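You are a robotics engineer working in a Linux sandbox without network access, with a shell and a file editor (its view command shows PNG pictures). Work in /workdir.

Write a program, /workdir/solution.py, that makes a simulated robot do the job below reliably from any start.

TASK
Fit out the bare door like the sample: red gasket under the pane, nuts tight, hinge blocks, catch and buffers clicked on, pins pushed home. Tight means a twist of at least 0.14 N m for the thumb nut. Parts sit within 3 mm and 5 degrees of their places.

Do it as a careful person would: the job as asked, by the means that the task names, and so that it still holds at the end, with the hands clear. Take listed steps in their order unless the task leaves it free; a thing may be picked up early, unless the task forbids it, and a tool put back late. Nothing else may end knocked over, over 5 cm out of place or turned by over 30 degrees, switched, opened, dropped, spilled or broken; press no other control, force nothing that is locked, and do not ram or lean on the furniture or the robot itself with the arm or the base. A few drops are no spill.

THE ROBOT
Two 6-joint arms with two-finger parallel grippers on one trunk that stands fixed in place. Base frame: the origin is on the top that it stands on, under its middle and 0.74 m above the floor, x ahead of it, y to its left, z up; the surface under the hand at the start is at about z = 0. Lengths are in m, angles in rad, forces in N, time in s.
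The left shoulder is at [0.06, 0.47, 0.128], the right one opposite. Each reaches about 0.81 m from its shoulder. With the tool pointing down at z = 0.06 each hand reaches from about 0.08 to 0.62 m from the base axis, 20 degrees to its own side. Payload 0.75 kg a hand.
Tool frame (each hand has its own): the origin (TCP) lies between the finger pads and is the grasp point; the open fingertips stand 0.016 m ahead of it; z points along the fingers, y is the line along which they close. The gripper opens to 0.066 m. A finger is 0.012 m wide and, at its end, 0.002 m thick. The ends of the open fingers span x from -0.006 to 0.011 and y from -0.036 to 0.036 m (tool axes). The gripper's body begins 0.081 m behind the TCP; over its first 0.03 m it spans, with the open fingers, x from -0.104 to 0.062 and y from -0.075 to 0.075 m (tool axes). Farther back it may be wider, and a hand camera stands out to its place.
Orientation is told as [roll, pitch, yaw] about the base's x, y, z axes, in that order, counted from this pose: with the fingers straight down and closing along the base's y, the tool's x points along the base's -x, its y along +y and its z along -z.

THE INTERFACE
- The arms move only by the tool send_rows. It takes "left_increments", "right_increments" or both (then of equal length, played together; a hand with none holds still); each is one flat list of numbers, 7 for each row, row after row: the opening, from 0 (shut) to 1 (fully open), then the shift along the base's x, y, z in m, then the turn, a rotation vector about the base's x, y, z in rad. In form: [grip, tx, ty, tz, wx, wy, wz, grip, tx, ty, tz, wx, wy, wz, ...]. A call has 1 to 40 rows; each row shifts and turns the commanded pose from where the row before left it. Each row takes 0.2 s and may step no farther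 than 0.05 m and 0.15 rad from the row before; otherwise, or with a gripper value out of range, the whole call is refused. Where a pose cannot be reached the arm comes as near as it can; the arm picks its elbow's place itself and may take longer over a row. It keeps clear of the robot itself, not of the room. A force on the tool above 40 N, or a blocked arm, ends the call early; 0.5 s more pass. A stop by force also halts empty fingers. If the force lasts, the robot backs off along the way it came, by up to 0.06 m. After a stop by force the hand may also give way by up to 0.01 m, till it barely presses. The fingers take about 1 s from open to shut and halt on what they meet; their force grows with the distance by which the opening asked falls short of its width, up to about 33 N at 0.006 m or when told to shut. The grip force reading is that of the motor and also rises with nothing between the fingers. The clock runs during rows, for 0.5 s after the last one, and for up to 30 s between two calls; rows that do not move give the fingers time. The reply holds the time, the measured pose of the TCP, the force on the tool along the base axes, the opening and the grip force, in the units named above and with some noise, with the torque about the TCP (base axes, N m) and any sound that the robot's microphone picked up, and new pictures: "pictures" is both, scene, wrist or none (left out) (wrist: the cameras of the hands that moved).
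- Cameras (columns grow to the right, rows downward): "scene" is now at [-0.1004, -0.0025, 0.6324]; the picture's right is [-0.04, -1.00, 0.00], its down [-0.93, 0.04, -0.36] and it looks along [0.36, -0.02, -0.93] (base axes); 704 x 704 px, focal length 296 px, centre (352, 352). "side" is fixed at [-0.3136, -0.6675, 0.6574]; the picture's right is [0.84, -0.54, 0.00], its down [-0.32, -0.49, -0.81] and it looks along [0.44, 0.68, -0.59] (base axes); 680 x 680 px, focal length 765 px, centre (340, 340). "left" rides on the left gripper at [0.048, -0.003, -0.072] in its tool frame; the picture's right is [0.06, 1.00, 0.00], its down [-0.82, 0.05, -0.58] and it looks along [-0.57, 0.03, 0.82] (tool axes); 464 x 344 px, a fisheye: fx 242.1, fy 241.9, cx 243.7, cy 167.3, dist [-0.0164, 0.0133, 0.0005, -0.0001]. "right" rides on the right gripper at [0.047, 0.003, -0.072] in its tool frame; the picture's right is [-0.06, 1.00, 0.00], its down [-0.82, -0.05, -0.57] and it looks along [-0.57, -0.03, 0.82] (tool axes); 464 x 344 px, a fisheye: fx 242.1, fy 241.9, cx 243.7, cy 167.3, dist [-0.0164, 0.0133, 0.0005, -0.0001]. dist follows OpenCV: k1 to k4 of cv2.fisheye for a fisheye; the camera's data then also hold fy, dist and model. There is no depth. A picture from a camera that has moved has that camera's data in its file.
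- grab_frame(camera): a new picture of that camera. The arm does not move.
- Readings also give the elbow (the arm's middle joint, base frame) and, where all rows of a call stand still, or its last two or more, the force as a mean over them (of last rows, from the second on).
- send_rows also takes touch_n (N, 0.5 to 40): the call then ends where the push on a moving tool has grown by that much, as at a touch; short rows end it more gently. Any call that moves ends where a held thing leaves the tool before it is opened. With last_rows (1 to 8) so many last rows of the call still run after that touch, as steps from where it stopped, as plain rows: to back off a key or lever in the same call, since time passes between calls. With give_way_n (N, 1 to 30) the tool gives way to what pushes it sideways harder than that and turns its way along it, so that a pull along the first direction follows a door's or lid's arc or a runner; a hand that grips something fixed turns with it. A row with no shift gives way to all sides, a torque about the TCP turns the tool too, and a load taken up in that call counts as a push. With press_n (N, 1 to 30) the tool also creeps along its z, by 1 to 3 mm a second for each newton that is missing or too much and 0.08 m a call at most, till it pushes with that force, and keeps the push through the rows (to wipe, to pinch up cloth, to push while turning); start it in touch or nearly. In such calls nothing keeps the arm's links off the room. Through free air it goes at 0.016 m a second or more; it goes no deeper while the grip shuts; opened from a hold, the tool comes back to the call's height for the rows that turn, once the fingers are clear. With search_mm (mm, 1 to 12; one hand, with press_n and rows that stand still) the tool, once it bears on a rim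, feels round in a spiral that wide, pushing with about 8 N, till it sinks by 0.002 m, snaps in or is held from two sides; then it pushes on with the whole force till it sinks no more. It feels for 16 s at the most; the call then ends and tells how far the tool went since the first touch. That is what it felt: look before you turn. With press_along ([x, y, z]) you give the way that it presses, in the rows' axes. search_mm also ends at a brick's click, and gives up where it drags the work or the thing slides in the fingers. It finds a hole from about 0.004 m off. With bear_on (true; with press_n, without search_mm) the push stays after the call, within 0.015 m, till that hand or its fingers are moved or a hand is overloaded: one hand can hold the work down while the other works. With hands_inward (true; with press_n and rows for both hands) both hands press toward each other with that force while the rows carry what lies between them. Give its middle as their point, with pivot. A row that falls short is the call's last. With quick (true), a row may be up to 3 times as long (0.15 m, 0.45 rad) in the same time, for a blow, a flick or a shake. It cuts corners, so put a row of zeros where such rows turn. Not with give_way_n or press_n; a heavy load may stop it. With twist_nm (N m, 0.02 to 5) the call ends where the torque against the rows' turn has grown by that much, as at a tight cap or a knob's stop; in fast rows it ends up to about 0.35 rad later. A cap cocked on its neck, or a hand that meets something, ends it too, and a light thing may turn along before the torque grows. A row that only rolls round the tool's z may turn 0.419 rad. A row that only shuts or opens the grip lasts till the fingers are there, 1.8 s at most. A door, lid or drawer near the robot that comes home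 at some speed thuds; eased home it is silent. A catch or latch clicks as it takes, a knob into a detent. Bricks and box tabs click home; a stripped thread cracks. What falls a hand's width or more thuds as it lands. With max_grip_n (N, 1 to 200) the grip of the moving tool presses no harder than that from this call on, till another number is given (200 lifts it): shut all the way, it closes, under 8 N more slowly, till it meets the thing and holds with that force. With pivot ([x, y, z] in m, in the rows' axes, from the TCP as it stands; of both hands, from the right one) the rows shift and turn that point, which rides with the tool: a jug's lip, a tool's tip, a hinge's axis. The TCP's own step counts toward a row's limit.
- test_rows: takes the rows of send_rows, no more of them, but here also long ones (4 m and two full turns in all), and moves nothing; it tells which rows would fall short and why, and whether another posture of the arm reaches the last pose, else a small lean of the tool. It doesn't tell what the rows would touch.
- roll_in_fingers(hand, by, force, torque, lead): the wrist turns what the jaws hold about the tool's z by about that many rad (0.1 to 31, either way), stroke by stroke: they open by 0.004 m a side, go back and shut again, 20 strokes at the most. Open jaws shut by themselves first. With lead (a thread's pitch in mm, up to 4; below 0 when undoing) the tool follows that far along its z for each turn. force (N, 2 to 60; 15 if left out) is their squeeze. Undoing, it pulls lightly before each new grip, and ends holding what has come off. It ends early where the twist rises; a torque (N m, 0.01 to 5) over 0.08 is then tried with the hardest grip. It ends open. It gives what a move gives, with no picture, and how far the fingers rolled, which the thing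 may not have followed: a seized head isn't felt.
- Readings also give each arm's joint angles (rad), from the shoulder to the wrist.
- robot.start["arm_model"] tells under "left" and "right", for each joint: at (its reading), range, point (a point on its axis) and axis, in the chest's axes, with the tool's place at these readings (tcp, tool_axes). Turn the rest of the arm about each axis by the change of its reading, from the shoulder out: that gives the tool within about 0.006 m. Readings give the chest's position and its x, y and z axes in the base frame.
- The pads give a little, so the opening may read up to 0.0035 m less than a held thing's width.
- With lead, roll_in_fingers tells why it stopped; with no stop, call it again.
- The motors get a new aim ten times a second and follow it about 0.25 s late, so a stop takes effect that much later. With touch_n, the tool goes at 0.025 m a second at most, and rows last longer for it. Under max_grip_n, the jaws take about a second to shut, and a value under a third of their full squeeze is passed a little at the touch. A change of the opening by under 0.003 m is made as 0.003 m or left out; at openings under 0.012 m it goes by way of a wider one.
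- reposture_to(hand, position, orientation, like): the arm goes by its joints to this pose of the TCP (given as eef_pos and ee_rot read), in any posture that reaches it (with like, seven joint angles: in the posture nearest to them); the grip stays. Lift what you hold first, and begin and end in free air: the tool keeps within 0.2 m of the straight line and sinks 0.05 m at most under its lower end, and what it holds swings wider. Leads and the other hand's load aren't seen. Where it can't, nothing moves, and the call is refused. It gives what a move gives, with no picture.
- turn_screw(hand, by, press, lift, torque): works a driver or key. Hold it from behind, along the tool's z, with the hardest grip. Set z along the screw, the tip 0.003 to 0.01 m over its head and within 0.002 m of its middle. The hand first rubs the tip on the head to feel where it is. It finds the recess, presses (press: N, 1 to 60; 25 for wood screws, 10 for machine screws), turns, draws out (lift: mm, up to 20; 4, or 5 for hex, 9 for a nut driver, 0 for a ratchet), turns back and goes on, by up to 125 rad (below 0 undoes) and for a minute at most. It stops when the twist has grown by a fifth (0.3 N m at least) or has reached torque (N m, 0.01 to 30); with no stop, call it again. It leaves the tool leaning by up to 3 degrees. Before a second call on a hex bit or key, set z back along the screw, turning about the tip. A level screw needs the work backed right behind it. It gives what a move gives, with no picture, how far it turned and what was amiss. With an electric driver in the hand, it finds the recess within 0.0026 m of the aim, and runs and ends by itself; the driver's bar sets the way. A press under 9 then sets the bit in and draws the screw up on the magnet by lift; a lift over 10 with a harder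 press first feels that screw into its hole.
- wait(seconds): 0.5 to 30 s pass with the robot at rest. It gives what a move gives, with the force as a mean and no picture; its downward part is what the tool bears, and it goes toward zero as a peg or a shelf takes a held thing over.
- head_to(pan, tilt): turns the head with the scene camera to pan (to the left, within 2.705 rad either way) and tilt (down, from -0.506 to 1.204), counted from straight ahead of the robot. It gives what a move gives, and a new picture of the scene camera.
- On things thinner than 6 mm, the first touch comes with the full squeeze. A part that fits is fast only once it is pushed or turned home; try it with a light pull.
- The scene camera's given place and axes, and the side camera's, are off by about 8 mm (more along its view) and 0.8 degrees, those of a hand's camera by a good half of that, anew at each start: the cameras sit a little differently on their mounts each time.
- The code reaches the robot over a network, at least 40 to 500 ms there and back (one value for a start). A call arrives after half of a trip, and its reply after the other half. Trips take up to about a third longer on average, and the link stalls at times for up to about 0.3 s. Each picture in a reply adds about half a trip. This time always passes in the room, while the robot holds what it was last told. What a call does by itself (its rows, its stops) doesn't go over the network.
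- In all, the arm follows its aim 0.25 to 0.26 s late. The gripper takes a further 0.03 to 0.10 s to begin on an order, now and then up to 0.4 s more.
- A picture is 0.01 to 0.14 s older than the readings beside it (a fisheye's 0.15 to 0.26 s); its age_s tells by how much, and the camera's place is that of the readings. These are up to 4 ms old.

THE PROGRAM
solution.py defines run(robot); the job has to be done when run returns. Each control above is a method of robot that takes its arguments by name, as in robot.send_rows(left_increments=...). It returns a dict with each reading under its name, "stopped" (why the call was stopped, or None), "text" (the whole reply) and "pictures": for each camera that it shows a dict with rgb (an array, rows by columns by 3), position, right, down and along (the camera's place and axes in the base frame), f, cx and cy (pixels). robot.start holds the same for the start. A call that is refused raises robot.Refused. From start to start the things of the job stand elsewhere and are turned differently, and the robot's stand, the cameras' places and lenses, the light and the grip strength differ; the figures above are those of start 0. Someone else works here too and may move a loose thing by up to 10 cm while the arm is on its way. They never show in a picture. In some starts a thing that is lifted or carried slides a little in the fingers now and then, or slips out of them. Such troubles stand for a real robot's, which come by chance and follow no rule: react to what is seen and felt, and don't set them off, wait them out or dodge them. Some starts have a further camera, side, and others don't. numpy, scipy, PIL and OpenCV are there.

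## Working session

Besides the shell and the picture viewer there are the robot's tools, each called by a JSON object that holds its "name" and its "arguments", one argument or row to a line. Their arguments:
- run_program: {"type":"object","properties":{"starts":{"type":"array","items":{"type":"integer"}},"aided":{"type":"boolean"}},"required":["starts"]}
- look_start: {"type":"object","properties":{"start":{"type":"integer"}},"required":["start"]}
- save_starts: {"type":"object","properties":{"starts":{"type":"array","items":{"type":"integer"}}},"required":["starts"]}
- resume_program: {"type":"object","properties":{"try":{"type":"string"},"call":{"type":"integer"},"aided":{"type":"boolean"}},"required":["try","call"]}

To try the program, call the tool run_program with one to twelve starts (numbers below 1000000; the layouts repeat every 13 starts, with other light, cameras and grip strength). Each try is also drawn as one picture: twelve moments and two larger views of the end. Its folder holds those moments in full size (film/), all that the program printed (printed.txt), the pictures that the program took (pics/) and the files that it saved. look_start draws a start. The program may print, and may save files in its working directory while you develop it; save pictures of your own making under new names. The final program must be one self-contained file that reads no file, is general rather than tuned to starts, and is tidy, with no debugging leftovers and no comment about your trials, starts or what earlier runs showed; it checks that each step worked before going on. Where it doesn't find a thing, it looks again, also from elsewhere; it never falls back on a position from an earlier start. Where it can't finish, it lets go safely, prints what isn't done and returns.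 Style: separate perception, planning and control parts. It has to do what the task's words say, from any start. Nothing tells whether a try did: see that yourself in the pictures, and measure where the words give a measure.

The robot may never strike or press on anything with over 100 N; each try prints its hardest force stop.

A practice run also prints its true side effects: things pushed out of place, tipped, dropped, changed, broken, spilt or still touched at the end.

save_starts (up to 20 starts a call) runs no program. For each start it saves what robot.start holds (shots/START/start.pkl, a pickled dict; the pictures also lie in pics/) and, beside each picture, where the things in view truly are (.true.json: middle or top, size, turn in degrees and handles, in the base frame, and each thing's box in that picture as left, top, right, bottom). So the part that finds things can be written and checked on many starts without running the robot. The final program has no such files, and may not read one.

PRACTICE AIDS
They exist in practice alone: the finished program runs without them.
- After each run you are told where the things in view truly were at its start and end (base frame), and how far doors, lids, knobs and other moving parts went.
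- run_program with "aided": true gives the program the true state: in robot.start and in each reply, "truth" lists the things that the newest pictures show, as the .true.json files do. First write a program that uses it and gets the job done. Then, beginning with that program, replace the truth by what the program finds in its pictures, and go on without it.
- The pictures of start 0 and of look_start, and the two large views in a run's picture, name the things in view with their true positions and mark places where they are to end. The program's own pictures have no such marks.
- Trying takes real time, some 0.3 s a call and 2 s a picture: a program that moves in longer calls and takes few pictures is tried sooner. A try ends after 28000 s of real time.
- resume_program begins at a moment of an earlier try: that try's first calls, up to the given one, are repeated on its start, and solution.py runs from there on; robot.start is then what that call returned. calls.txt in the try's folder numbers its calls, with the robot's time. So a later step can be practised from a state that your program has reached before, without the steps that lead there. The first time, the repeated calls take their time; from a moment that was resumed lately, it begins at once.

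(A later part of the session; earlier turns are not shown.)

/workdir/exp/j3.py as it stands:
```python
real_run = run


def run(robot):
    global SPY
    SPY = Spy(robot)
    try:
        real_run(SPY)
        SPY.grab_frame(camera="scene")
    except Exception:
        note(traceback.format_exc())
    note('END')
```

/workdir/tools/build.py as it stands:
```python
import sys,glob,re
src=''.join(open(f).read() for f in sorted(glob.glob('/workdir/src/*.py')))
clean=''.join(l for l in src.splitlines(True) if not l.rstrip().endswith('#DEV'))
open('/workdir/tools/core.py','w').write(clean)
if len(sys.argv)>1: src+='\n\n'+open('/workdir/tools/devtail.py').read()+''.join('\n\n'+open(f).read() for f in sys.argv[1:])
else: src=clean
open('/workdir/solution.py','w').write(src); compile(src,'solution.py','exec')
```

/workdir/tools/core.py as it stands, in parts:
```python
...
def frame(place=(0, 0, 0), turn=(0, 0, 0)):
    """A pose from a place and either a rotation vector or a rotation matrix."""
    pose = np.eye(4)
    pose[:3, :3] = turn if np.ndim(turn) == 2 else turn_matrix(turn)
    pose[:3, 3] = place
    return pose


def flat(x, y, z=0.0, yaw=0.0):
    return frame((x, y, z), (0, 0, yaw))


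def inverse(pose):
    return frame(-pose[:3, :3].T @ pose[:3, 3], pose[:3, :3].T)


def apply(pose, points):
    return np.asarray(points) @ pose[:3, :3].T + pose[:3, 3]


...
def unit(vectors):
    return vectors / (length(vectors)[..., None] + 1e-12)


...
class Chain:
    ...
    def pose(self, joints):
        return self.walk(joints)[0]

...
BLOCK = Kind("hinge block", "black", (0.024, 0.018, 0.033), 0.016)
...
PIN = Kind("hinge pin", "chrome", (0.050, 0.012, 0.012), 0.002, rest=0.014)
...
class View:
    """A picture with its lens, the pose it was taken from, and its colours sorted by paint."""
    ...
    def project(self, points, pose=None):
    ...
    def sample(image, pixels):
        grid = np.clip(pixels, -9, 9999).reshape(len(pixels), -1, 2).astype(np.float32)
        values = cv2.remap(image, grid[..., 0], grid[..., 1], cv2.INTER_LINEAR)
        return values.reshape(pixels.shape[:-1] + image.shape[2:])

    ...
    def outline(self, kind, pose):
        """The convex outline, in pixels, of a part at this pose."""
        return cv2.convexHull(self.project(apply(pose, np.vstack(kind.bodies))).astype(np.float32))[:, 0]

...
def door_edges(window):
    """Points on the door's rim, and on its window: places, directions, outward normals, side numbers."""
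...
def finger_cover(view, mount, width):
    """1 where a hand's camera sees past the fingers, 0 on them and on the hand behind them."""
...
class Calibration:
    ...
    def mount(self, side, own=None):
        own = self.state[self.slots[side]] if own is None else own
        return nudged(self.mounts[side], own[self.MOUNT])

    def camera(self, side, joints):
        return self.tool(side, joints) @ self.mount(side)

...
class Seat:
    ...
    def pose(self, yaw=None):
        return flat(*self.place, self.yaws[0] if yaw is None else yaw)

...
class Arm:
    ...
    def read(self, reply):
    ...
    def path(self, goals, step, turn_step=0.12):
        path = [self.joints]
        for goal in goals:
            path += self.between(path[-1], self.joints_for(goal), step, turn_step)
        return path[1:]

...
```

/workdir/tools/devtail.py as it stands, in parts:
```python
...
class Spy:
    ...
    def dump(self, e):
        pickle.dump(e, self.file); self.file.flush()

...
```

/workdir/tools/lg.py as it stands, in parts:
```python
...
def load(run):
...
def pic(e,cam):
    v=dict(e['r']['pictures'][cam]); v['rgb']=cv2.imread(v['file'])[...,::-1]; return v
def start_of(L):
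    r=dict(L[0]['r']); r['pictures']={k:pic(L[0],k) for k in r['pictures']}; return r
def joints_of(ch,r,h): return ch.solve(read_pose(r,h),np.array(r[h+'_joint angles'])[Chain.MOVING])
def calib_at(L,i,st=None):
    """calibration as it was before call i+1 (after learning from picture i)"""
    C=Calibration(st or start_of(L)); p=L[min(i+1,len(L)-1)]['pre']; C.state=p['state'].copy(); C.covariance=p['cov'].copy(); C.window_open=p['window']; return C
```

View /workdir/view/a.png

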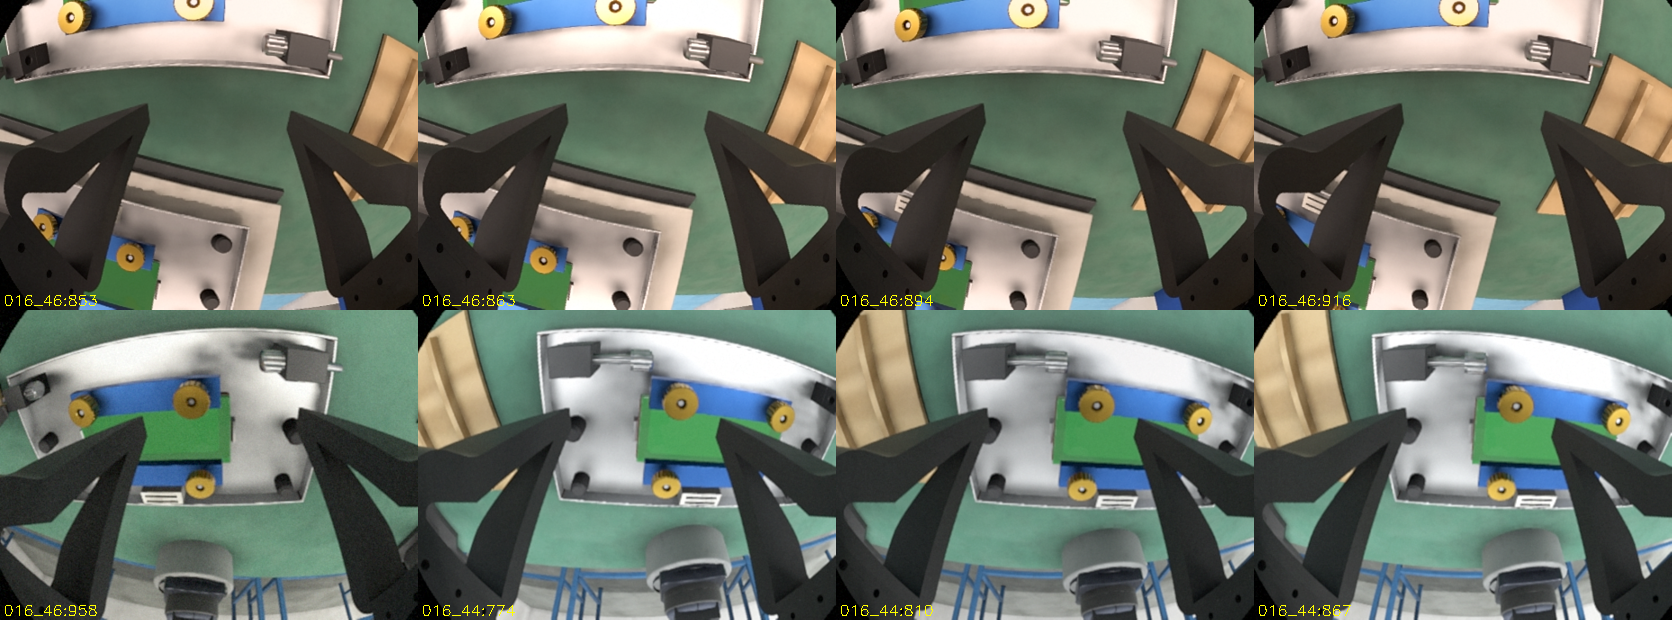

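```bash
cd /workdir && cat > tools/pinviews.py <<'EOF'
"""collect all pin measure pictures: (run, call, view, door, seat)"""
import sys; sys.path.insert(0,'/workdir/tools')
from lg import *
import re
def collect(runs):
    out=[]
    for run in runs:
        try: txt=open(f'/workdir/runs/{run}/notes.txt').read().split('\n')
        except FileNotFoundError: continue
        hits=[]; seat=None
        for l in txt:
            m=re.match(r'\[(\d+) \d+s\] PLACE (\w+) hinge pin at \((-?80), 52',l)
            if m: side,seat=m.group(2),int(m.group(3))
            m=re.match(r'\[(\d+) \d+s\]   SEATED shortfall (\S+)',l)
            if m and seat: hits.append((int(m.group(1)),side,seat,float(m.group(2))))
        if not hits: continue
        L=load(run); st=start_of(L); idx={e['n']:i for i,e in enumerate(L)}
        for n,side,u,val in hits:
            i=idx[n]; e=L[i]
            if side not in e['r']['pictures']: continue
            C=calib_at(L,i,st); j=joints_of(C.chains[side],e['r'],side)
            v=View(pic(e,side)); v.pose=C.camera(side,j); v.clear=finger_cover(v,C.mount(side),e['r'][side+'_grip_width'])
            tr=[(x['name'],x['centre'],x['yaw']) for x in (e['r'].get('truth') or [])]
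            out.append(dict(run=run,n=n,side=side,u=u,val=val,view=v,door=C.door,truth=tr))
    return out
if __name__=='__main__':
    runs=sorted(os.path.basename(p) for p in glob.glob('/workdir/runs/01[0-9]_start*'))
    D=collect(runs)
    for d in D: d['view'].rgb=d['view'].rgb.astype(np.uint8); d['view'].paints={}
    pickle.dump(D,open('/tmp/pinviews.pkl','wb')); print(len(D))
    for d in D: print(d['run'],d['n'],d['u'],d['val'],end=' | ')
EOF
python3 tools/build.py exp/j3.py >/dev/null; ./py tools/pinviews.py | cut -c1-6000
```

```text
70
012_start26 863 -80 0.1 | 012_start26 904 80 0.0 | 013_start32 1066 -80 -0.0 | 013_start32 1130 80 -0.0 | 016_start41 808 -80 -0.0 | 016_start41 854 80 0.0 | 016_start42 1237 -80 -0.2 | 016_start43 840 -80 -0.5 | 016_start43 906 80 0.1 | 016_start44 774 -80 5.0 | 016_start44 783 -80 5.6 | 016_start44 792 -80 6.1 | 016_start44 810 -80 5.2 | 016_start44 820 -80 5.1 | 016_start44 829 -80 5.1 | 016_start44 849 -80 5.2 | 016_start44 858 -80 5.0 | 016_start44 867 -80 5.0 | 016_start44 887 -80 5.0 | 016_start44 896 -80 5.2 | 016_start44 905 -80 5.0 | 016_start44 925 -80 4.9 | 016_start44 934 -80 5.0 | 016_start44 943 -80 5.0 | 016_start44 963 -80 5.3 | 016_start44 973 -80 5.1 | 016_start44 984 -80 5.2 | 016_start44 1004 -80 5.3 | 016_start44 1013 -80 5.1 | 016_start44 1022 -80 5.3 | 016_start44 1042 -80 5.2 | 016_start44 1051 -80 5.3 | 016_start44 1061 -80 5.3 | 016_start44 1084 -80 5.1 | 016_start44 1096 -80 5.3 | 016_start44 1105 -80 5.0 | 016_start44 1127 -80 5.4 | 016_start44 1137 -80 4.9 | 016_start44 1148 -80 5.4 | 016_start45 1048 -80 -0.2 | 016_start46 853 -80 inf | 016_start46 863 -80 inf | 016_start46 873 -80 inf | 016_start46 894 -80 inf | 016_start46 906 -80 inf | 016_start46 916 -80 -3.4 | 016_start46 958 80 0.2 | 016_start47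 762 -80 4.6 | 016_start47 771 -80 4.7 | 016_start47 780 -80 4.8 | 016_start47 800 -80 4.8 | 016_start47 809 -80 4.6 | 016_start47 818 -80 4.8 | 016_start47 839 -80 4.9 | 016_start47 848 -80 4.9 | 016_start47 857 -80 inf | 016_start47 878 -80 -0.1 | 016_start47 923 80 -0.2 | 016_start48 762 -80 -0.4 | 016_start48 805 80 0.0 | 016_start49 903 -80 inf | 016_start49 913 -80 inf | 016_start49 923 -80 -0.7 | 016_start49 965 80 -0.3 | 016_start50 888 -80 -0.1 | 016_start50 947 80 -0.1 | 016_start51 1122 -80 -0.0 | 016_start51 1166 80 0.1 | 016_start53 928 -80 0.0 | 016_start53 991 80 -0.1 | 
```

```bash
cd /workdir && cat > /tmp/pv.py <<'EOF'
import sys; sys.path.insert(0,'/workdir/tools')
from lg import *
D=pickle.load(open('/tmp/pinviews.pkl','rb'))
want=[a.split(':') for a in sys.argv[1:]]
tiles=[]
for d in D:
    if [d['run'].replace('start',''),str(d['n'])] not in want: continue
    v=d['view']; S=4
    home=d['door']@flat(d['u']/1e3,0.052,0.020,np.pi*(d['u']<0))
    c=v.project(apply(home,(0.005,0,0.006)))
    img=cv2.resize(np.ascontiguousarray(v.rgb[...,::-1]),None,fx=S,fy=S,interpolation=cv2.INTER_CUBIC)
    P=lambda p:np.round((p+0.5)*S-0.5).astype(np.int32)
    for b in PIN.bodies:
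        cv2.polylines(img,[P(cv2.convexHull(v.project(apply(home,b)).astype(np.float32))[:,0])],True,(0,0,255),1)
    cv2.polylines(img,[P(v.outline(BLOCK,d['door']@flat(np.sign(d['u'])*0.098,0.052,0.002)))],True,(0,255,255),1)
    for p in v.project(apply(d['door'],door_edges(False)[0])): cv2.circle(img,tuple(int(x) for x in P(p)),1,(255,0,0),-1)
    x,y=P(c); img=cv2.copyMakeBorder(img,400,400,400,400,cv2.BORDER_CONSTANT)
    t=img[y+400-140:y+400+140,x+400-260:x+400+260].copy()
    cv2.putText(t,f"{d['run']}:{d['n']} {d['val']}",(4,270),0,0.6,(0,255,255),1); tiles.append(t)
while len(tiles)%3: tiles.append(tiles[0]*0)
cv2.imwrite('view/a.png',np.vstack([np.hstack(tiles[i:i+3]) for i in range(0,len(tiles),3)]))
EOF
./py /tmp/pv.py 016_46:853 016_46:916 016_49:903 016_49:913 016_49:923 016_47:762 016_47:857 016_47:878 016_44:774
```

```text
(no output)
```

View /workdir/view/a.png

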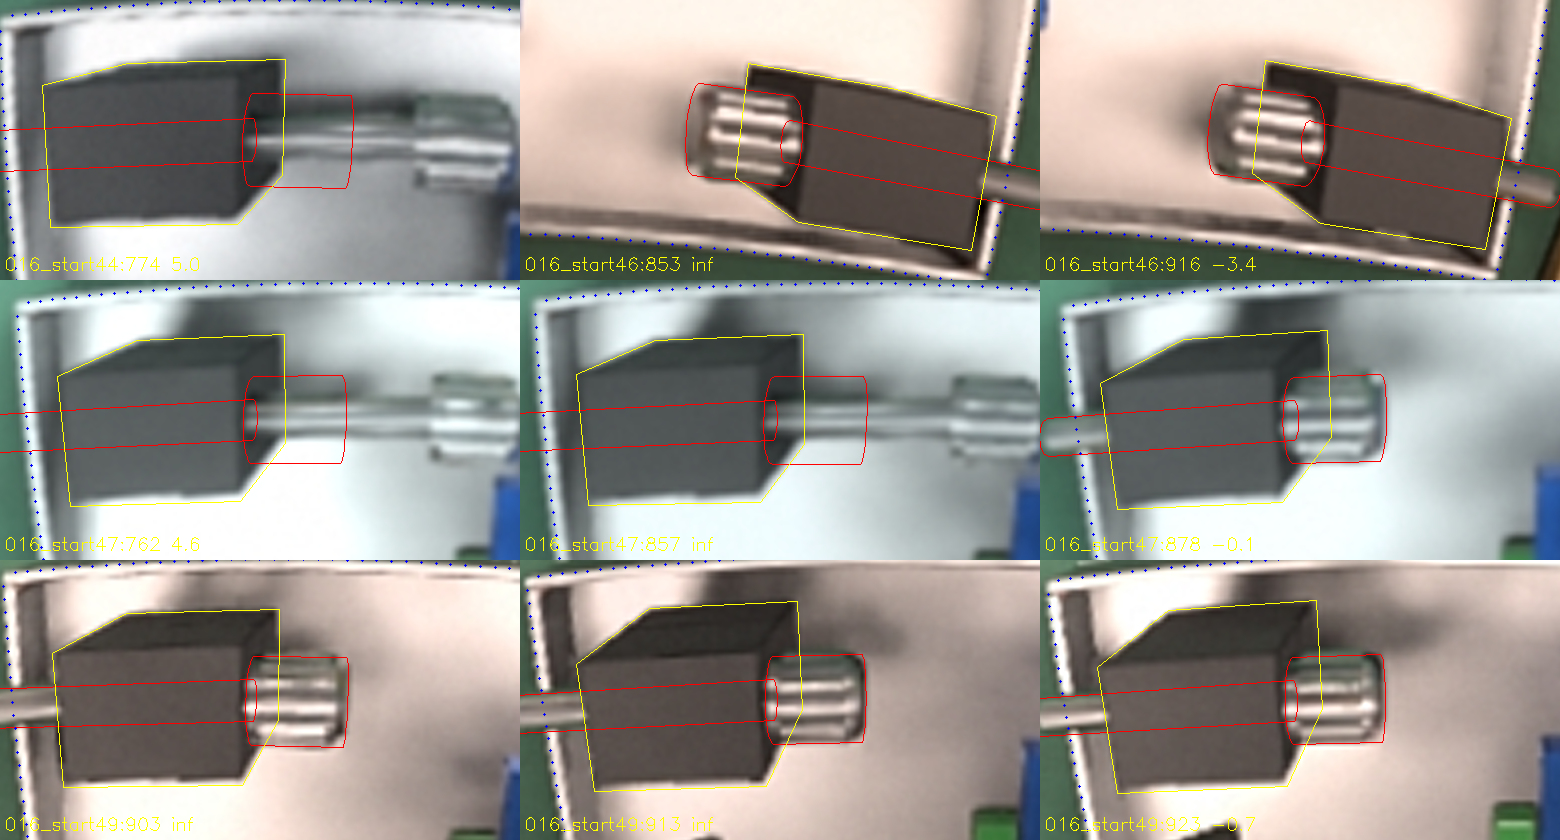

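```bash
cd /workdir && cat > /tmp/pv2.py <<'EOF'
import sys; sys.path.insert(0,'/workdir/tools')
from lg import *
D=pickle.load(open('/tmp/pinviews.pkl','rb'))
D=[d for d in D if not(d['run']=='016_start44' and d['n'] not in (774,792,810,1148)) and not (d['run']=='016_start47' and d['n'] in (771,780,809,818,839))]
tiles=[]
for d in D:
    v=d['view']; v.rgb=v.rgb.astype(np.float32)
    home=d['door']@flat(d['u']/1e3,0.052,0.020,np.pi*(d['u']<0))@frame((0,0,0.006))
    eye=apply(inverse(home),v.pose[:3,3]); up=unit(eye*[0,1,1]); side=np.cross(up,[1,0,0])
    xs=np.arange(0.006,-0.05,-0.0005); ys=np.arange(-0.005,0.00501,0.0005)
    pts=xs[:,None,None]*np.array([1,0,0])+ys[None,:,None]*side+np.sqrt(0.006**2-ys**2)[None,:,None]*up
    px=v.project(apply(home,pts)); g=v.sample(v.rgb.mean(-1),px)
    rough=np.abs(np.diff(g,axis=1)).sum(1)
    r2=np.abs(np.diff(g,2,axis=1)).sum(1)
    img=cv2.resize(v.sample(v.rgb,px).transpose(1,0,2)[...,::-1].astype(np.uint8),None,fx=3,fy=3,interpolation=cv2.INTER_CUBIC)
    pl=np.zeros((100,img.shape[1],3),np.uint8)
    for r,c in ((rough,(0,255,255)),(r2,(0,255,0))):
        cv2.polylines(pl,[np.c_[np.arange(len(r))*3+1,99-r/9].astype(np.int32)],False,c,1)
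    cv2.line(pl,(24*3,0),(24*3,100),(0,0,255),1)
    cv2.putText(pl,f"{d['run'][:3]}_{d['run'][9:]}:{d['n']} {d['val']}",(120,14),0,0.45,(255,255,255),1)
    tiles.append(cv2.copyMakeBorder(np.vstack([img,pl]),0,3,0,3,cv2.BORDER_CONSTANT,value=(90,90,90)))
while len(tiles)%5: tiles.append(tiles[0]*0)
cv2.imwrite('view/a.png',np.vstack([np.hstack(tiles[i:i+5]) for i in range(0,len(tiles),5)]))
EOF
./py /tmp/pv2.py
```

```text
(no output)
```

View /workdir/view/a.png

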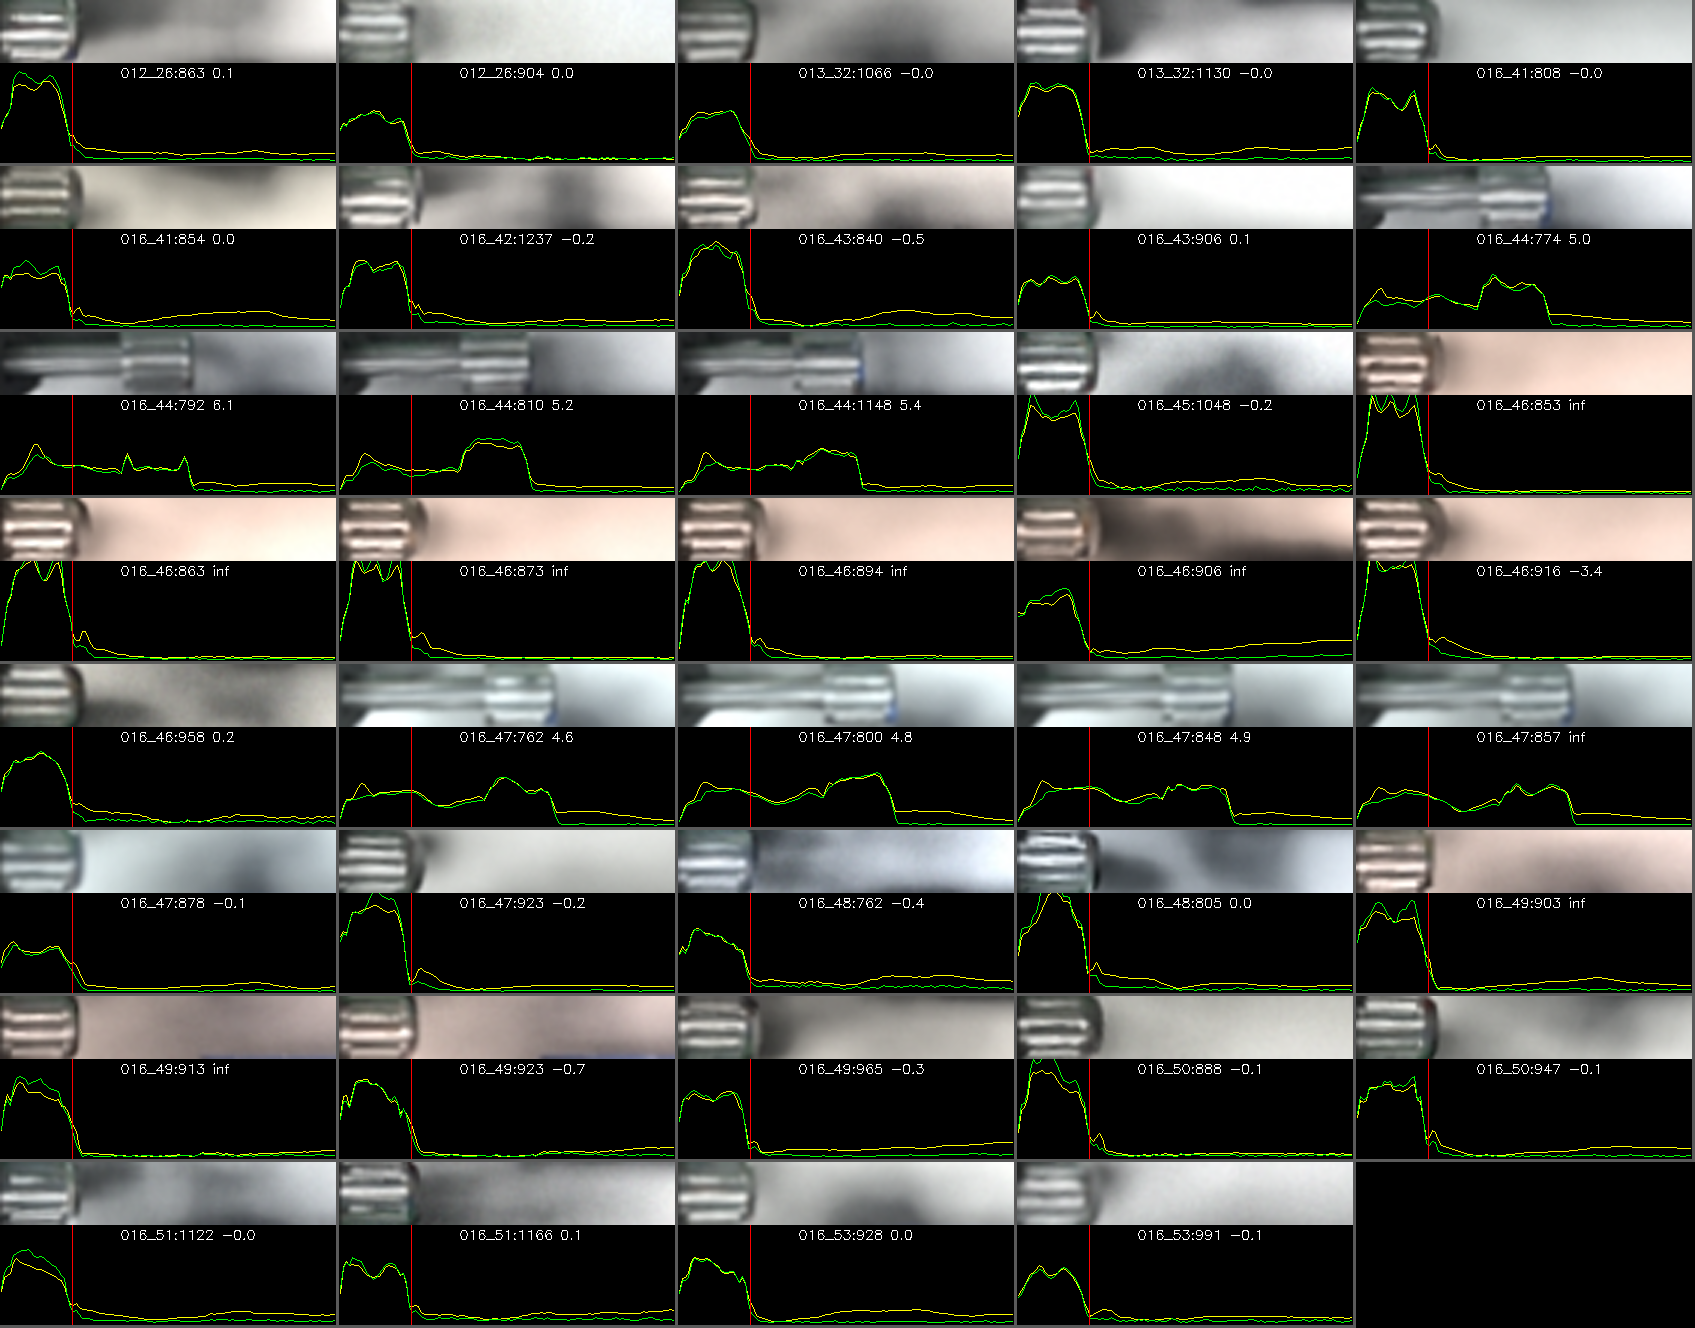

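```bash
cd /workdir && for s in 41 43 47 48 49 50 51 53; do echo "=== $s"; awk '/TAKE.*hinge pin/{f=1} f' runs/016_start$s/notes.txt | grep "helper miss\|shove\|STOP\|pin short\|SEATED\|TROUBLE\|REJ\|behind" | cut -c1-125 | head -24; done
```

```text
=== 41
[786 1307s]   helper miss [ 0.2 -0.7 -2.3 -9.9  1.6 -1.4] F [-1.9 -3.3 10.5]
[787 1309s]   helper miss [ -0.3  -2.0  -2.5 -33.1  -0.0  -7.0] F [ -3.9 -11.2  25.1]
[793 1318s]   shove 8 gone 9.0 [-2.3  8.6 -1.5] F [  4.4 -11.9  -1.1] helper [ -4.4 -10.3  26.1]
[794 1321s]   shove 13 gone 19.0 [-5.0 18.4 -0.3] F [  4.0 -10.3   0.2] helper [-2.4 -8.5 25.5]
[796 1324s]   pin short [-17.1   0.1  -2.3]
[802 1333s]   behind [ 0.2 -1.0  0.1  2.5 -1.9  3.0] F [ 0.3 -1.3  2.7]
[803 1336s]   shove 12 gone 23.3 [-5.8 22.6 -4.9] F [  5.9 -18.0  -4.5] helper [-2.8 -6.9 24.5]
[804 1338s]   shove 15 gone 23.7 [-5.7 23.1 -4.4] F [  7.3 -20.5  -4.1] helper [-3.5 -5.0 23.0]
[808 1347s]   SEATED shortfall -0.0
[832 1397s]   helper miss [-0.5  2.2 -1.3  0.1 10.6 -1.2] F [-0.4  5.8  8.1]
[833 1400s]   helper miss [-1.3  6.4 -1.9 34.9 26.2 -2.9] F [-5.3 13.5 26.6]
[839 1408s]   shove 8 gone 8.8 [ 3.4 -8.2 -4.4] F [  5.0  14.4   0.1] helper [-4.7 13.5 26.2]
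[840 1411s]   shove 13 gone 12.4 [  4.2 -11.7  -3.3] F [ 5.0 18.4 -0.8] helper [-4.7 10.6 24.4]
[841 1414s]   shove 15 gone 22.7 [  5.9 -22.0  -2.3] F [ 4.2 21.3 -2.6] helper [-3.6  8.0 23.9]
[843 1417s]   pin short [-16.9  -0.1  -2.6]
[848 1425s]   behind [-0.7  1.6  1.0  0.3 -0.3  1.4] F [-0.7  0.7  1.1]
[849 1428s]   shove 12 gone 22.4 [  1.3 -22.9  -4.9] F [ 4.1 17.8 -2.5] helper [-3.8  7.6 24.0]
[850 1430s]   shove 15 gone 22.6 [ -0.2 -23.5  -3.9] F [ 2.2 20.5 -3.5] helper [-3.3  6.3 23.1]
[854 1438s]   SEATED shortfall 0.0
=== 43
[818 1612s]   helper miss [ -1.4  -1.5  -3.1 -10.8   8.2   0.3] F [-0.6 -3.7  9.8]
[819 1614s]   helper miss [ -1.9  -2.2  -3.0 -30.2  15.1   3.9] F [ -2.2 -18.1  29.2]
[825 1625s]   shove 8 gone 7.5 [ 1.5  7.3 -2.2] F [  3.7 -12.8   1.1] helper [ -3.2 -15.1  26.1]
[826 1628s]   shove 13 gone 11.9 [-0.9 12.4 -1.5] F [  1.3 -17.7  -2.0] helper [ -0.4 -11.4  23.2]
[827 1630s]   shove 15 gone 18.5 [-0.2 19.0 -0.9] F [  0.3 -14.5  -0.7] helper [-2.1 -9.0 24.3]
[829 1634s]   pin short [-18.8   0.9  -1.4]
[834 1643s]   behind [-0.8 -0.7  1.3  0.3  1.1 -0.9] F [ 0.5  0.9  0.8]
[835 1646s]   shove 12 gone 25.6 [ 2.7 25.6 -3.4] F [  2.3 -16.5  -3.9] helper [ 0.1 -8.7 22.5]
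[836 1649s]   shove 15 gone 26.3 [ 0.6 26.7 -1.0] F [  1.3 -20.3  -4.7] helper [-0.5 -5.6 23.5]
[840 1658s]   SEATED shortfall -0.5
[885 1744s]   helper miss [ 0.3  2.0 -0.5  8.6 -0.7  5.0] F [-3.5 11.6 17.7]
[886 1746s]   helper miss [-0.4  3.6 -0.5 20.8  0.3  2.8] F [-5.1 12.1 26.5]
[892 1757s]   shove 8 gone 8.4 [-1.4 -8.2 -1.1] F [  4.7  12.3   2.6] helper [-4.8 10.9 25.3]
[893 1760s]   shove 13 gone 15.0 [ -2.8 -14.7  -0.7] F [  6.0  14.0   1.9] helper [-5.1  9.5 24.9]
[895 1764s]   pin short [-17.0   0.3  -2.5]
[900 1773s]   behind [-0.4  0.2 -0.7  0.5  2.9  4.0] F [-0.7 -1.5  1.4]
[901 1776s]   shove 12 gone 24.0 [ -5.3 -23.5  -7.5] F [ 5.1 21.4 -4.4] helper [-4.7  6.9 23.3]
[902 1778s]   shove 15 gone 24.9 [ -5.8 -24.2  -6.5] F [ 4.9 21.3 -4.6] helper [-4.7  5.3 22.6]
[906 1788s]   SEATED shortfall 0.1
=== 47
[740 1323s]   helper miss [-1.4 -0.9 -0.7 -6.9 -1.4 -0.9] F [-1.3 -5.4  8.8]
[741 1326s]   helper miss [ -1.9  -2.7  -0.2 -49.4  23.8  -2.6] F [ -7.4 -22.2  28.9]
[747 1334s]   shove 8 gone 0.5 [-0.3  0.8 -1.0] F [  2.4 -15.0   1.7] helper [ -5.4 -19.0  29.0]
[748 1337s]   shove 13 gone 11.3 [ 3.7 11.1 -1.4] F [  0.2 -13.6   2.2] helper [ -3.8 -17.0  26.4]
[749 1339s]   shove 15 gone 13.9 [ 2.4 15.0 -1.1] F [ -1.2 -20.8   0.3] helper [ -1.7 -11.7  24.8]
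[751 1343s]   pin short [-28.2   2.6  -2.8]
[756 1351s]   behind [ 0.0  0.6  0.3  2.9 -7.7  2.7] F [ 1.1 -2.1  1.9]
[757 1353s]   shove 12 gone 11.7 [ 1.0 13.0 -4.4] F [  1.1 -16.8  -0.5] helper [-3.2 -8.9 25.4]
[758 1356s]   shove 15 gone 13.3 [ 0.4 15.3 -2.7] F [  0.4 -20.8  -1.3] helper [ -1.1 -10.6  25.1]
[762 1364s]   SEATED shortfall 4.6
[766 1372s]   behind [ 0.1  1.4 -4.0  7.5  1.0  3.7] F [ 0.7 -0.2 11.9]
[767 1375s]   shove 14 gone 24.6 [ 6.9 24.4 -8.6] F [  2.2 -15.9   0.6] helper [-0.5 -6.2 23.8]
[771 1383s]   SEATED shortfall 4.7
[775 1391s]   behind [ 0.1  1.2 -4.1  2.7  8.7  6.0] F [-0.3  0.8  8.7]
[776 1394s]   shove 18 gone 24.7 [ 6.7 24.8 -8.7] F [  2.8 -22.2  -2.6] helper [ 0.3 -4.6 21.5]
[780 1402s]   SEATED shortfall 4.8
[780 1402s] TROUBLE it does not go home
[791 1416s]   helper miss [-1.4 -0.6 -0.7 -7.4 -4.5 -1.9] F [-1.5 -5.2  6.6]
[792 1419s]   helper miss [ -3.2  -5.6   0.0 -72.6  27.7  -2.5] F [ -6.4 -22.3  27.0]
[795 1425s]   behind [ 0.0  0.4 -4.2  7.0  0.9 -0.7] F [ 0.4  0.6  8.0]
[796 1428s]   shove 12 gone 24.3 [ 6.6 24.3 -9.1] F [  0.2 -11.2   2.7] helper [ -5.9 -22.2  28.3]
[800 1436s]   SEATED shortfall 4.8
[804 1444s]   behind [ 0.1  0.2 -3.9  5.5  4.0  2.1] F [  0.2   0.6  10.3]
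[805 1447s]   shove 14 gone 24.4 [ 6.5 24.4 -9.1] F [  2.5 -18.4  -2.4] helper [ -4.1 -16.0  25.7]
=== 48
[742 1374s]   helper miss [  0.3  -1.0  -0.3 -11.4   0.8  -3.4] F [-4.1 -7.1 13.2]
[743 1376s]   helper miss [ -0.5  -2.6  -0.1 -35.6   3.1  -7.0] F [ -4.5 -10.7  27.2]
[749 1385s]   shove 8 gone 20.3 [-2.4 20.2 -1.5] F [ 1.8 -7.9  0.6] helper [-5.0 -8.0 23.5]
[751 1389s]   pin short [-16.7  -0.2  -1.6]
[756 1397s]   behind [ 0.0 -0.2  1.0  1.2 -1.1  1.4] F [ 0.0 -0.6  2.1]
[757 1400s]   shove 12 gone 23.5 [-5.0 23.1 -4.1] F [  5.9 -17.3  -4.0] helper [-3.4 -6.8 21.5]
[758 1402s]   shove 15 gone 24.9 [-6.6 24.3 -3.6] F [  5.8 -22.2  -5.5] helper [-5.0 -3.5 23.2]
[762 1411s]   SEATED shortfall -0.4
[784 1458s]   helper miss [ 1.2  0.0 -0.1  0.8  2.6  0.0] F [-2.4  6.7  9.9]
[785 1461s]   helper miss [-0.3  4.5 -0.0 48.1 21.5  2.9] F [-6.9 14.8 26.6]
[790 1470s]   shove 8 gone 5.6 [ 0.1 -5.6 -1.7] F [  4.9  14.8   2.0] helper [-6.9 12.6 27.6]
[791 1472s]   shove 13 gone 6.4 [-0.1 -6.5 -1.4] F [ 6.3 19.4 -0.2] helper [-5.8 10.8 25.6]
[792 1475s]   shove 15 gone 13.8 [  0.2 -13.9  -0.4] F [  2.5  13.6   1.5] helper [-5.2 10.3 24.5]
[794 1478s]   pin short [-19.7  -0.1  -3.2]
[799 1487s]   behind [-0.8  1.3  0.6 -1.0  2.7 -6.1] F [-0.7  0.6  2.1]
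[800 1490s]   shove 12 gone 25.5 [  0.6 -25.6  -5.9] F [ 5.6 19.9 -4.6] helper [-5.3  9.5 26.0]
[801 1492s]   shove 15 gone 26.8 [ -1.1 -27.2  -5.6] F [ 5.2 21.3 -5.4] helper [-4.6  5.1 22.9]
[805 1501s]   SEATED shortfall 0.0
=== 49
[881 1537s]   helper miss [-1.4  0.3 -0.2  1.4 -1.9  6.8] F [-2.6 -4.1  7.1]
[882 1540s]   helper miss [ -1.6  -3.1  -0.3 -39.6   4.4   5.4] F [ -5.2 -14.5  26.3]
[888 1548s]   shove 8 gone 6.2 [ 2.6  5.6 -2.1] F [  4.7 -14.4   0.6] helper [ -3.2 -12.9  25.1]
[889 1550s]   shove 13 gone 10.3 [ 1.8 10.6 -1.3] F [  3.1 -17.5  -0.2] helper [-2.3 -9.1 22.5]
[890 1553s]   shove 15 gone 20.4 [ 6.0 19.8 -0.0] F [  2.1 -19.9   0.1] helper [-2.9 -7.8 23.6]
[892 1557s]   pin short [-18.0   0.8  -1.1]
[897 1564s]   behind [ 1.5  0.2 -1.1  2.0 -7.7  5.2] F [ 0.7 -0.2  1.6]
[898 1566s]   shove 12 gone 26.1 [ 7.0 25.5 -5.5] F [  1.6 -10.8  -0.1] helper [-1.3 -5.5 21.9]
[899 1569s]   shove 15 gone 27.3 [ 3.6 28.4 -4.1] F [  0.5 -19.8  -3.8] helper [-2.3 -7.6 24.3]
[903 1578s]   SEATED shortfall inf
[907 1586s]   behind [-0.5  0.6 -0.3  2.7  3.1 -2.4] F [ 0.2 -0.7  1.9]
[908 1588s]   shove 14 gone 33.2 [ 8.3 32.7 -9.3] F [  2.6 -18.3  -5.5] helper [-2.3 -4.5 22.2]
[909 1591s]   shove 20 gone 36.2 [ 1.0 39.2 -8.7] F [ -1.6 -25.6  -8.5] helper [  2.2   2.8  21.4]
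[913 1599s]   SEATED shortfall inf
[917 1607s]   behind [ 0.0 -0.3  0.6 -0.9  4.1  3.0] F [-0.2  0.4  1.4]
[918 1610s]   shove 18 gone 33.0 [ 8.2 32.3 -7.0] F [  4.4 -24.0  -8.5] helper [  2.3   5.1  21.1]
[919 1612s]   shove 25 gone 36.6 [-0.6 39.6 -6.4] F [ -3.8 -29.8  -8.7] helper [  2.3   5.1  23.2]
[923 1621s]   SEATED shortfall -0.7
[945 1667s]   helper miss [ 0.1  0.4 -3.0 10.3 -0.3 -3.8] F [-4.0  7.8 15.7]
[946 1670s]   helper miss [-1.0  2.2 -3.2 31.2  2.0  2.4] F [-4.2  9.8 25.3]
[951 1677s]   shove 8 gone 10.3 [-3.4 -9.7 -2.9] F [ 4.2 14.2 -1.3] helper [-3.8  7.1 24.8]
[952 1680s]   shove 13 gone 19.6 [ -6.2 -18.5  -1.6] F [ 4.7 18.9 -3.2] helper [-4.5  7.4 23.8]
[954 1683s]   pin short [-17.4   0.2  -3.0]
[959 1690s]   behind [ 0.1  0.7  0.7  7.8  3.8  0.5] F [ 0.5  2.0  2.7]
=== 50
[867 1751s]   helper miss [  0.3   0.4  -1.5 -14.2   0.3  -1.9] F [-1.4 -5.6 12.6]
[868 1754s]   helper miss [ -0.1   0.1  -1.3 -32.0   0.6  -1.7] F [ -3.8 -10.1  24.4]
[875 1766s]   shove 8 gone 20.0 [-5.8 19.2 -1.3] F [ 1.9 -5.9  0.9] helper [-5.0 -9.9 22.7]
[877 1770s]   pin short [-13.8  -0.4  -2.4]
[882 1779s]   behind [ 1.2 -2.9  1.7 -6.2 -1.8 -0.2] F [-1.2  1.6  0.6]
[883 1782s]   shove 12 gone 18.3 [-5.9 17.4 -1.2] F [  4.9 -17.7  -5.2] helper [-4.1 -7.6 24.0]
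[884 1785s]   shove 15 gone 19.7 [-7.0 18.5 -0.1] F [  5.4 -17.8  -4.8] helper [-5.2 -4.4 22.2]
[888 1794s]   SEATED shortfall -0.1
[912 1845s]   helper miss [-0.8  1.7 -2.2 -0.8 -5.5 -3.7] F [-2.8  6.2 10.2]
[913 1848s]   helper miss [-2.6  8.7 -3.3 73.9 17.5  6.7] F [-13.0  24.2  27.4]
[915 1851s]   > send_rows STOP:stopped in row 2 (left hand): the force on the tool passed its limit at 46 N (the readings are
[915 1851s] TROUBLE the right hand was stopped: stopped in row 2 (left hand): the force on the tool passed its limit at 46 N 
[928 1875s]   helper miss [ 0.2  1.3 -1.0  3.4  4.9  4.3] F [-0.3  7.3  8.3]
[929 1878s]   > send_rows STOP:stopped in row 10 (left hand): the force on the tool passed its limit at 43 N (the readings ar
[929 1878s]   helper miss [-2.8 10.5 -3.1 95.7 44.8  9.8] F [-0.6  0.2  2.1]
[935 1888s]   shove 8 gone 18.1 [  5.4 -17.3  -0.8] F [  2.6  13.5   1.3] helper [ 0.3 -1.0 -0.2]
[937 1893s]   pin short [-18.8   0.2  -2.1]
[942 1902s]   behind [-0.9 -0.6 -1.0  2.7  5.1  6.3] F [ 0.0 -0.4  1.7]
[943 1904s]   shove 12 gone 29.7 [  0.7 -30.5  -7.0] F [ 2.3 13.0 -1.4] helper [ 0.0  0.4  0.7]
[947 1914s]   SEATED shortfall -0.1
=== 51
[1101 1909s]   helper miss [ 0.6 -0.6 -2.3  1.2  4.5 -3.3] F [ -3.4 -11.6  16.0]
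[1102 1912s]   helper miss [ -1.2  -5.3  -2.3 -37.5  19.9  -6.4] F [ -5.5 -14.4  26.6]
[1108 1922s]   shove 8 gone 14.8 [ 2.0 14.6 -2.1] F [  4.4 -11.0  -2.0] helper [ -4.7 -12.5  25.6]
[1109 1924s]   shove 13 gone 21.0 [-0.4 21.4 -1.5] F [  2.9 -18.0  -3.7] helper [-4.1 -9.1 23.7]
[1111 1928s]   pin short [-18.4   0.6  -1.5]
[1116 1937s]   behind [-0.1  0.7 -0.6  0.7 -3.3  0.7] F [ 0.4 -0.8  1.1]
[1117 1940s]   shove 12 gone 25.9 [-3.7 26.6 -5.7] F [  3.6 -15.9  -4.7] helper [-3.8 -8.9 24.0]
[1118 1942s]   shove 15 gone 27.3 [-6.1 28.3 -4.6] F [  3.3 -20.8  -6.2] helper [-3.0 -3.5 23.7]
[1122 1952s]   SEATED shortfall -0.0
[1144 2001s]   helper miss [ 1.0  0.0 -1.2  7.4  7.2  7.2] F [-1.6  3.5  8.3]
[1145 2004s]   helper miss [ 0.7  1.2 -1.0 32.5  9.4  7.7] F [-5.4 10.9 26.4]
[1151 2014s]   shove 8 gone 17.6 [ -2.2 -17.5  -3.1] F [  3.3  11.8   0.7] helper [-4.6  9.2 25.7]
[1152 2017s]   shove 13 gone 18.4 [ -2.5 -18.3  -3.1] F [ 6.3 20.2 -3.1] helper [-4.5  7.1 23.8]
[1153 2020s]   shove 15 gone 19.7 [ -3.4 -19.5  -3.1] F [ 6.3 22.0 -3.4] helper [-4.0  5.9 23.4]
[1155 2023s]   pin short [-18.8  -0.1  -3.3]
[1160 2033s]   behind [ 0.2  0.8  0.8 -3.9  5.3 -0.6] F [ 1.0  1.5  1.8]
[1161 2036s]   shove 12 gone 24.6 [ -4.9 -24.2  -6.6] F [ 6.3 18.4 -2.6] helper [-4.0  5.5 23.8]
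[1162 2038s]   shove 15 gone 25.9 [ -6.4 -25.2  -5.8] F [ 6.9 23.4 -5.2] helper [-5.6  3.6 22.7]
[1166 2048s]   SEATED shortfall 0.1
=== 53
[907 1530s]   helper miss [ -2.2  -1.4  -3.7  -5.7 -16.5   2.4] F [-1.9 -4.7  8.8]
[908 1533s]   helper miss [ -2.2  -1.6  -3.8 -21.5  -4.8   4.9] F [ -5.4 -13.5  25.6]
[914 1541s]   shove 8 gone 20.4 [ 6.3 19.4 -4.0] F [-0.5 -6.4  1.3] helper [ -4.9 -14.6  26.5]
[915 1544s]   shove 13 gone 26.0 [ 4.5 26.3 -3.7] F [ -1.3 -17.4  -4.4] helper [-3.1 -7.0 22.8]
[917 1548s]   pin short [-16.4   0.9  -1.5]
[922 1555s]   behind [ 0.8 -1.6  1.6 -4.6  2.4  0.8] F [ 0.4  1.9  1.0]
[923 1558s]   shove 12 gone 22.1 [ 2.9 22.5 -3.5] F [  2.6 -14.7  -3.2] helper [-3.2 -4.3 24.5]
[924 1561s]   shove 15 gone 23.6 [-0.1 25.2 -2.0] F [  1.6 -19.6  -4.6] helper [-3.5 -5.3 22.2]
[928 1569s]   SEATED shortfall 0.0
[950 1616s]   helper miss [-1.1 -1.1 -3.1  5.5 -5.2 -7.9] F [-3.1  4.3 11.7]
[951 1618s]   helper miss [-1.2 -0.7 -2.9 26.4 -2.5 -0.3] F [-5.4 10.2 24.1]
[957 1627s]   shove 8 gone 1.3 [-0.8 -1.0  0.2] F [ 3.6  9.8 -2.3] helper [-6.0  7.3 22.6]
[958 1630s]   shove 13 gone 2.6 [-1.6 -2.2  0.3] F [ 8.0 21.1 -1.5] helper [-6.5  5.6 23.0]
[959 1632s]   shove 15 gone 2.8 [-1.7 -2.4  0.3] F [ 7.1 20.3 -1.9] helper [-5.4  4.9 23.8]
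[961 1636s]   pin short [-39.4  -1.6   0.1]
[966 1643s]   shove 8 gone 0.2 [ 0.2 -0.3  2.5] F [ 3.2 12.0 -7.2] helper [-5.5  4.0 22.3]
[967 1646s]   shove 13 gone 1.5 [-0.3 -1.5  5.4] F [ 7.3 24.0 -5.2] helper [-4.8  3.2 21.6]
[968 1648s]   shove 15 gone 3.0 [-0.5 -3.0  6.8] F [ 6.9 25.8 -4.0] helper [-3.9  1.1 21.2]
[970 1652s]   pin short [-37.7   0.2  11.2]
[976 1661s]   shove 8 gone 8.1 [-2.1 -7.9 -0.3] F [  5.5  13.6   1.0] helper [-4.2  1.8 22.1]
[977 1664s]   shove 13 gone 8.2 [-2.0 -8.0 -0.2] F [ 7.1 19.9 -0.4] helper [-3.7  1.9 22.6]
[978 1666s]   shove 15 gone 8.4 [-2.2 -8.2 -0.2] F [ 8.4 22.2 -1.6] helper [-3.5  1.5 21.3]
[980 1670s]   pin short [-27.9   0.2  -0.7]
[985 1677s]   behind [-0.8  0.9  0.2  2.4  3.6 -3.6] F [-0.5  1.4  2.2]
```

```bash
cd /workdir && cat tools/doormoves.py; for s in 41 42 43 45 46 47 48 49 50 51 53; do ./py tools/doormoves.py 016_$s; done 2>&1 | cut -c1-400
```

```text
from lg import *
def what(e):
    kw=e.get('kw') or {}
    for s in SIDES:
        if s+'_increments' in kw:
            r=np.array(kw[s+'_increments']).reshape(-1,7); t=r[:,1:].sum(0)
            return '%s g%.0f n%d d%s rz %.2f %s'%(s[0],r[0,0]*66,len(r),t[:3]*1e3,t[5],{k:v for k,v in kw.items() if 'incr' not in k and k!='press_along'})
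    return e['name']
if __name__=='__main__':
  for run in sys.argv[1:]:
    L=load(run.replace('_','_start')); last=None; print(run)
    for e in L:
        t=[x for x in e['r'].get('truth') or [] if 'bare' in x['name']]
        if not t: continue
        d=np.r_[np.array(t[0]['centre'][:2])*1e3,t[0]['yaw']]
        if last is not None and (length((d-last)[:2])>2.5 or abs(d-last)[2]>1.5): print('  ',e['n'],e['tag'][:14],d-last,'tilt',t[0]['tilt'],what(e))
        last=d
016_41
   253 place thumb nu [-2.0 -2.0  0.0] tilt 0 r g0 n29 d[ 0.0  0.0  0.0] rz -5.69 {'twist_nm': 0.1}
016_42
   373 place thumb nu [-1.0 -3.0  1.0] tilt 0 r g0 n29 d[ 0.0  0.0  0.0] rz -5.70 {'twist_nm': 0.1}
016_43
016_45
   662 place thumb nu [ 0.0  3.0  0.0] tilt 0 l g0 n29 d[ 0.0  0.0  0.0] rz -5.69 {'twist_nm': 0.1}
016_46
   325 place thumb nu [-7.0 -7.0  0.0] tilt 0 r g34 n16 d[ 0.0  0.0  0.0] rz 5.69 {'pictures': 'wrist'}
   849 place hinge pi [-2.0  2.0  1.0] tilt 0 l g0 n10 d[ 0.0  0.0  0.0] rz 0.00 {'press_n': 15}
   859 place hinge pi [-3.0  3.0  1.0] tilt 0 l g0 n10 d[ 0.0  0.0  0.0] rz 0.00 {'press_n': 20}
   869 place hinge pi [-2.0  3.0  0.0] tilt 0 l g0 n10 d[ 0.0  0.0  0.0] rz 0.00 {'press_n': 25}
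   902 place hinge pi [-2.0  5.0  1.0] tilt 0 l g0 n10 d[ 0.0  0.0  0.0] rz 0.00 {'press_n': 20}
   912 place hinge pi [-3.0  7.0  1.0] tilt 0 l g0 n10 d[ 0.0  0.0  0.0] rz 0.00 {'press_n': 25}
   945 place hinge pi [-1.0 -3.0 -2.0] tilt 0 r g0 n10 d[ 0.0  0.0  0.0] rz 0.00 {'press_n': 8}
   954 place hinge pi [ 0.0 -3.0 -2.0] tilt 0 r g0 n10 d[ 0.0  0.0  0.0] rz 0.00 {'press_n': 12}
016_47
   874 place hinge pi [-1.0  3.0  1.0] tilt 0 l g0 n10 d[ 0.0  0.0  0.0] rz 0.00 {'press_n': 15}
016_48
016_49
   909 place hinge pi [-5.0  3.0  2.0] tilt 0 l g0 n10 d[ 0.0  0.0  0.0] rz 0.00 {'press_n': 20}
   919 place hinge pi [-6.0  4.0  3.0] tilt 0 l g0 n10 d[ 0.0  0.0  0.0] rz 0.00 {'press_n': 25}
016_50
016_51
016_53
   584 place thumb nu [ 0.0  3.0 -1.0] tilt 0 l g0 n29 d[ 0.0  0.0  0.0] rz -5.69 {'twist_nm': 0.1}
   915 place hinge pi [-1.0  4.0  2.0] tilt 0 l g0 n10 d[ 0.0  0.0  0.0] rz 0.00 {'press_n': 13}
```

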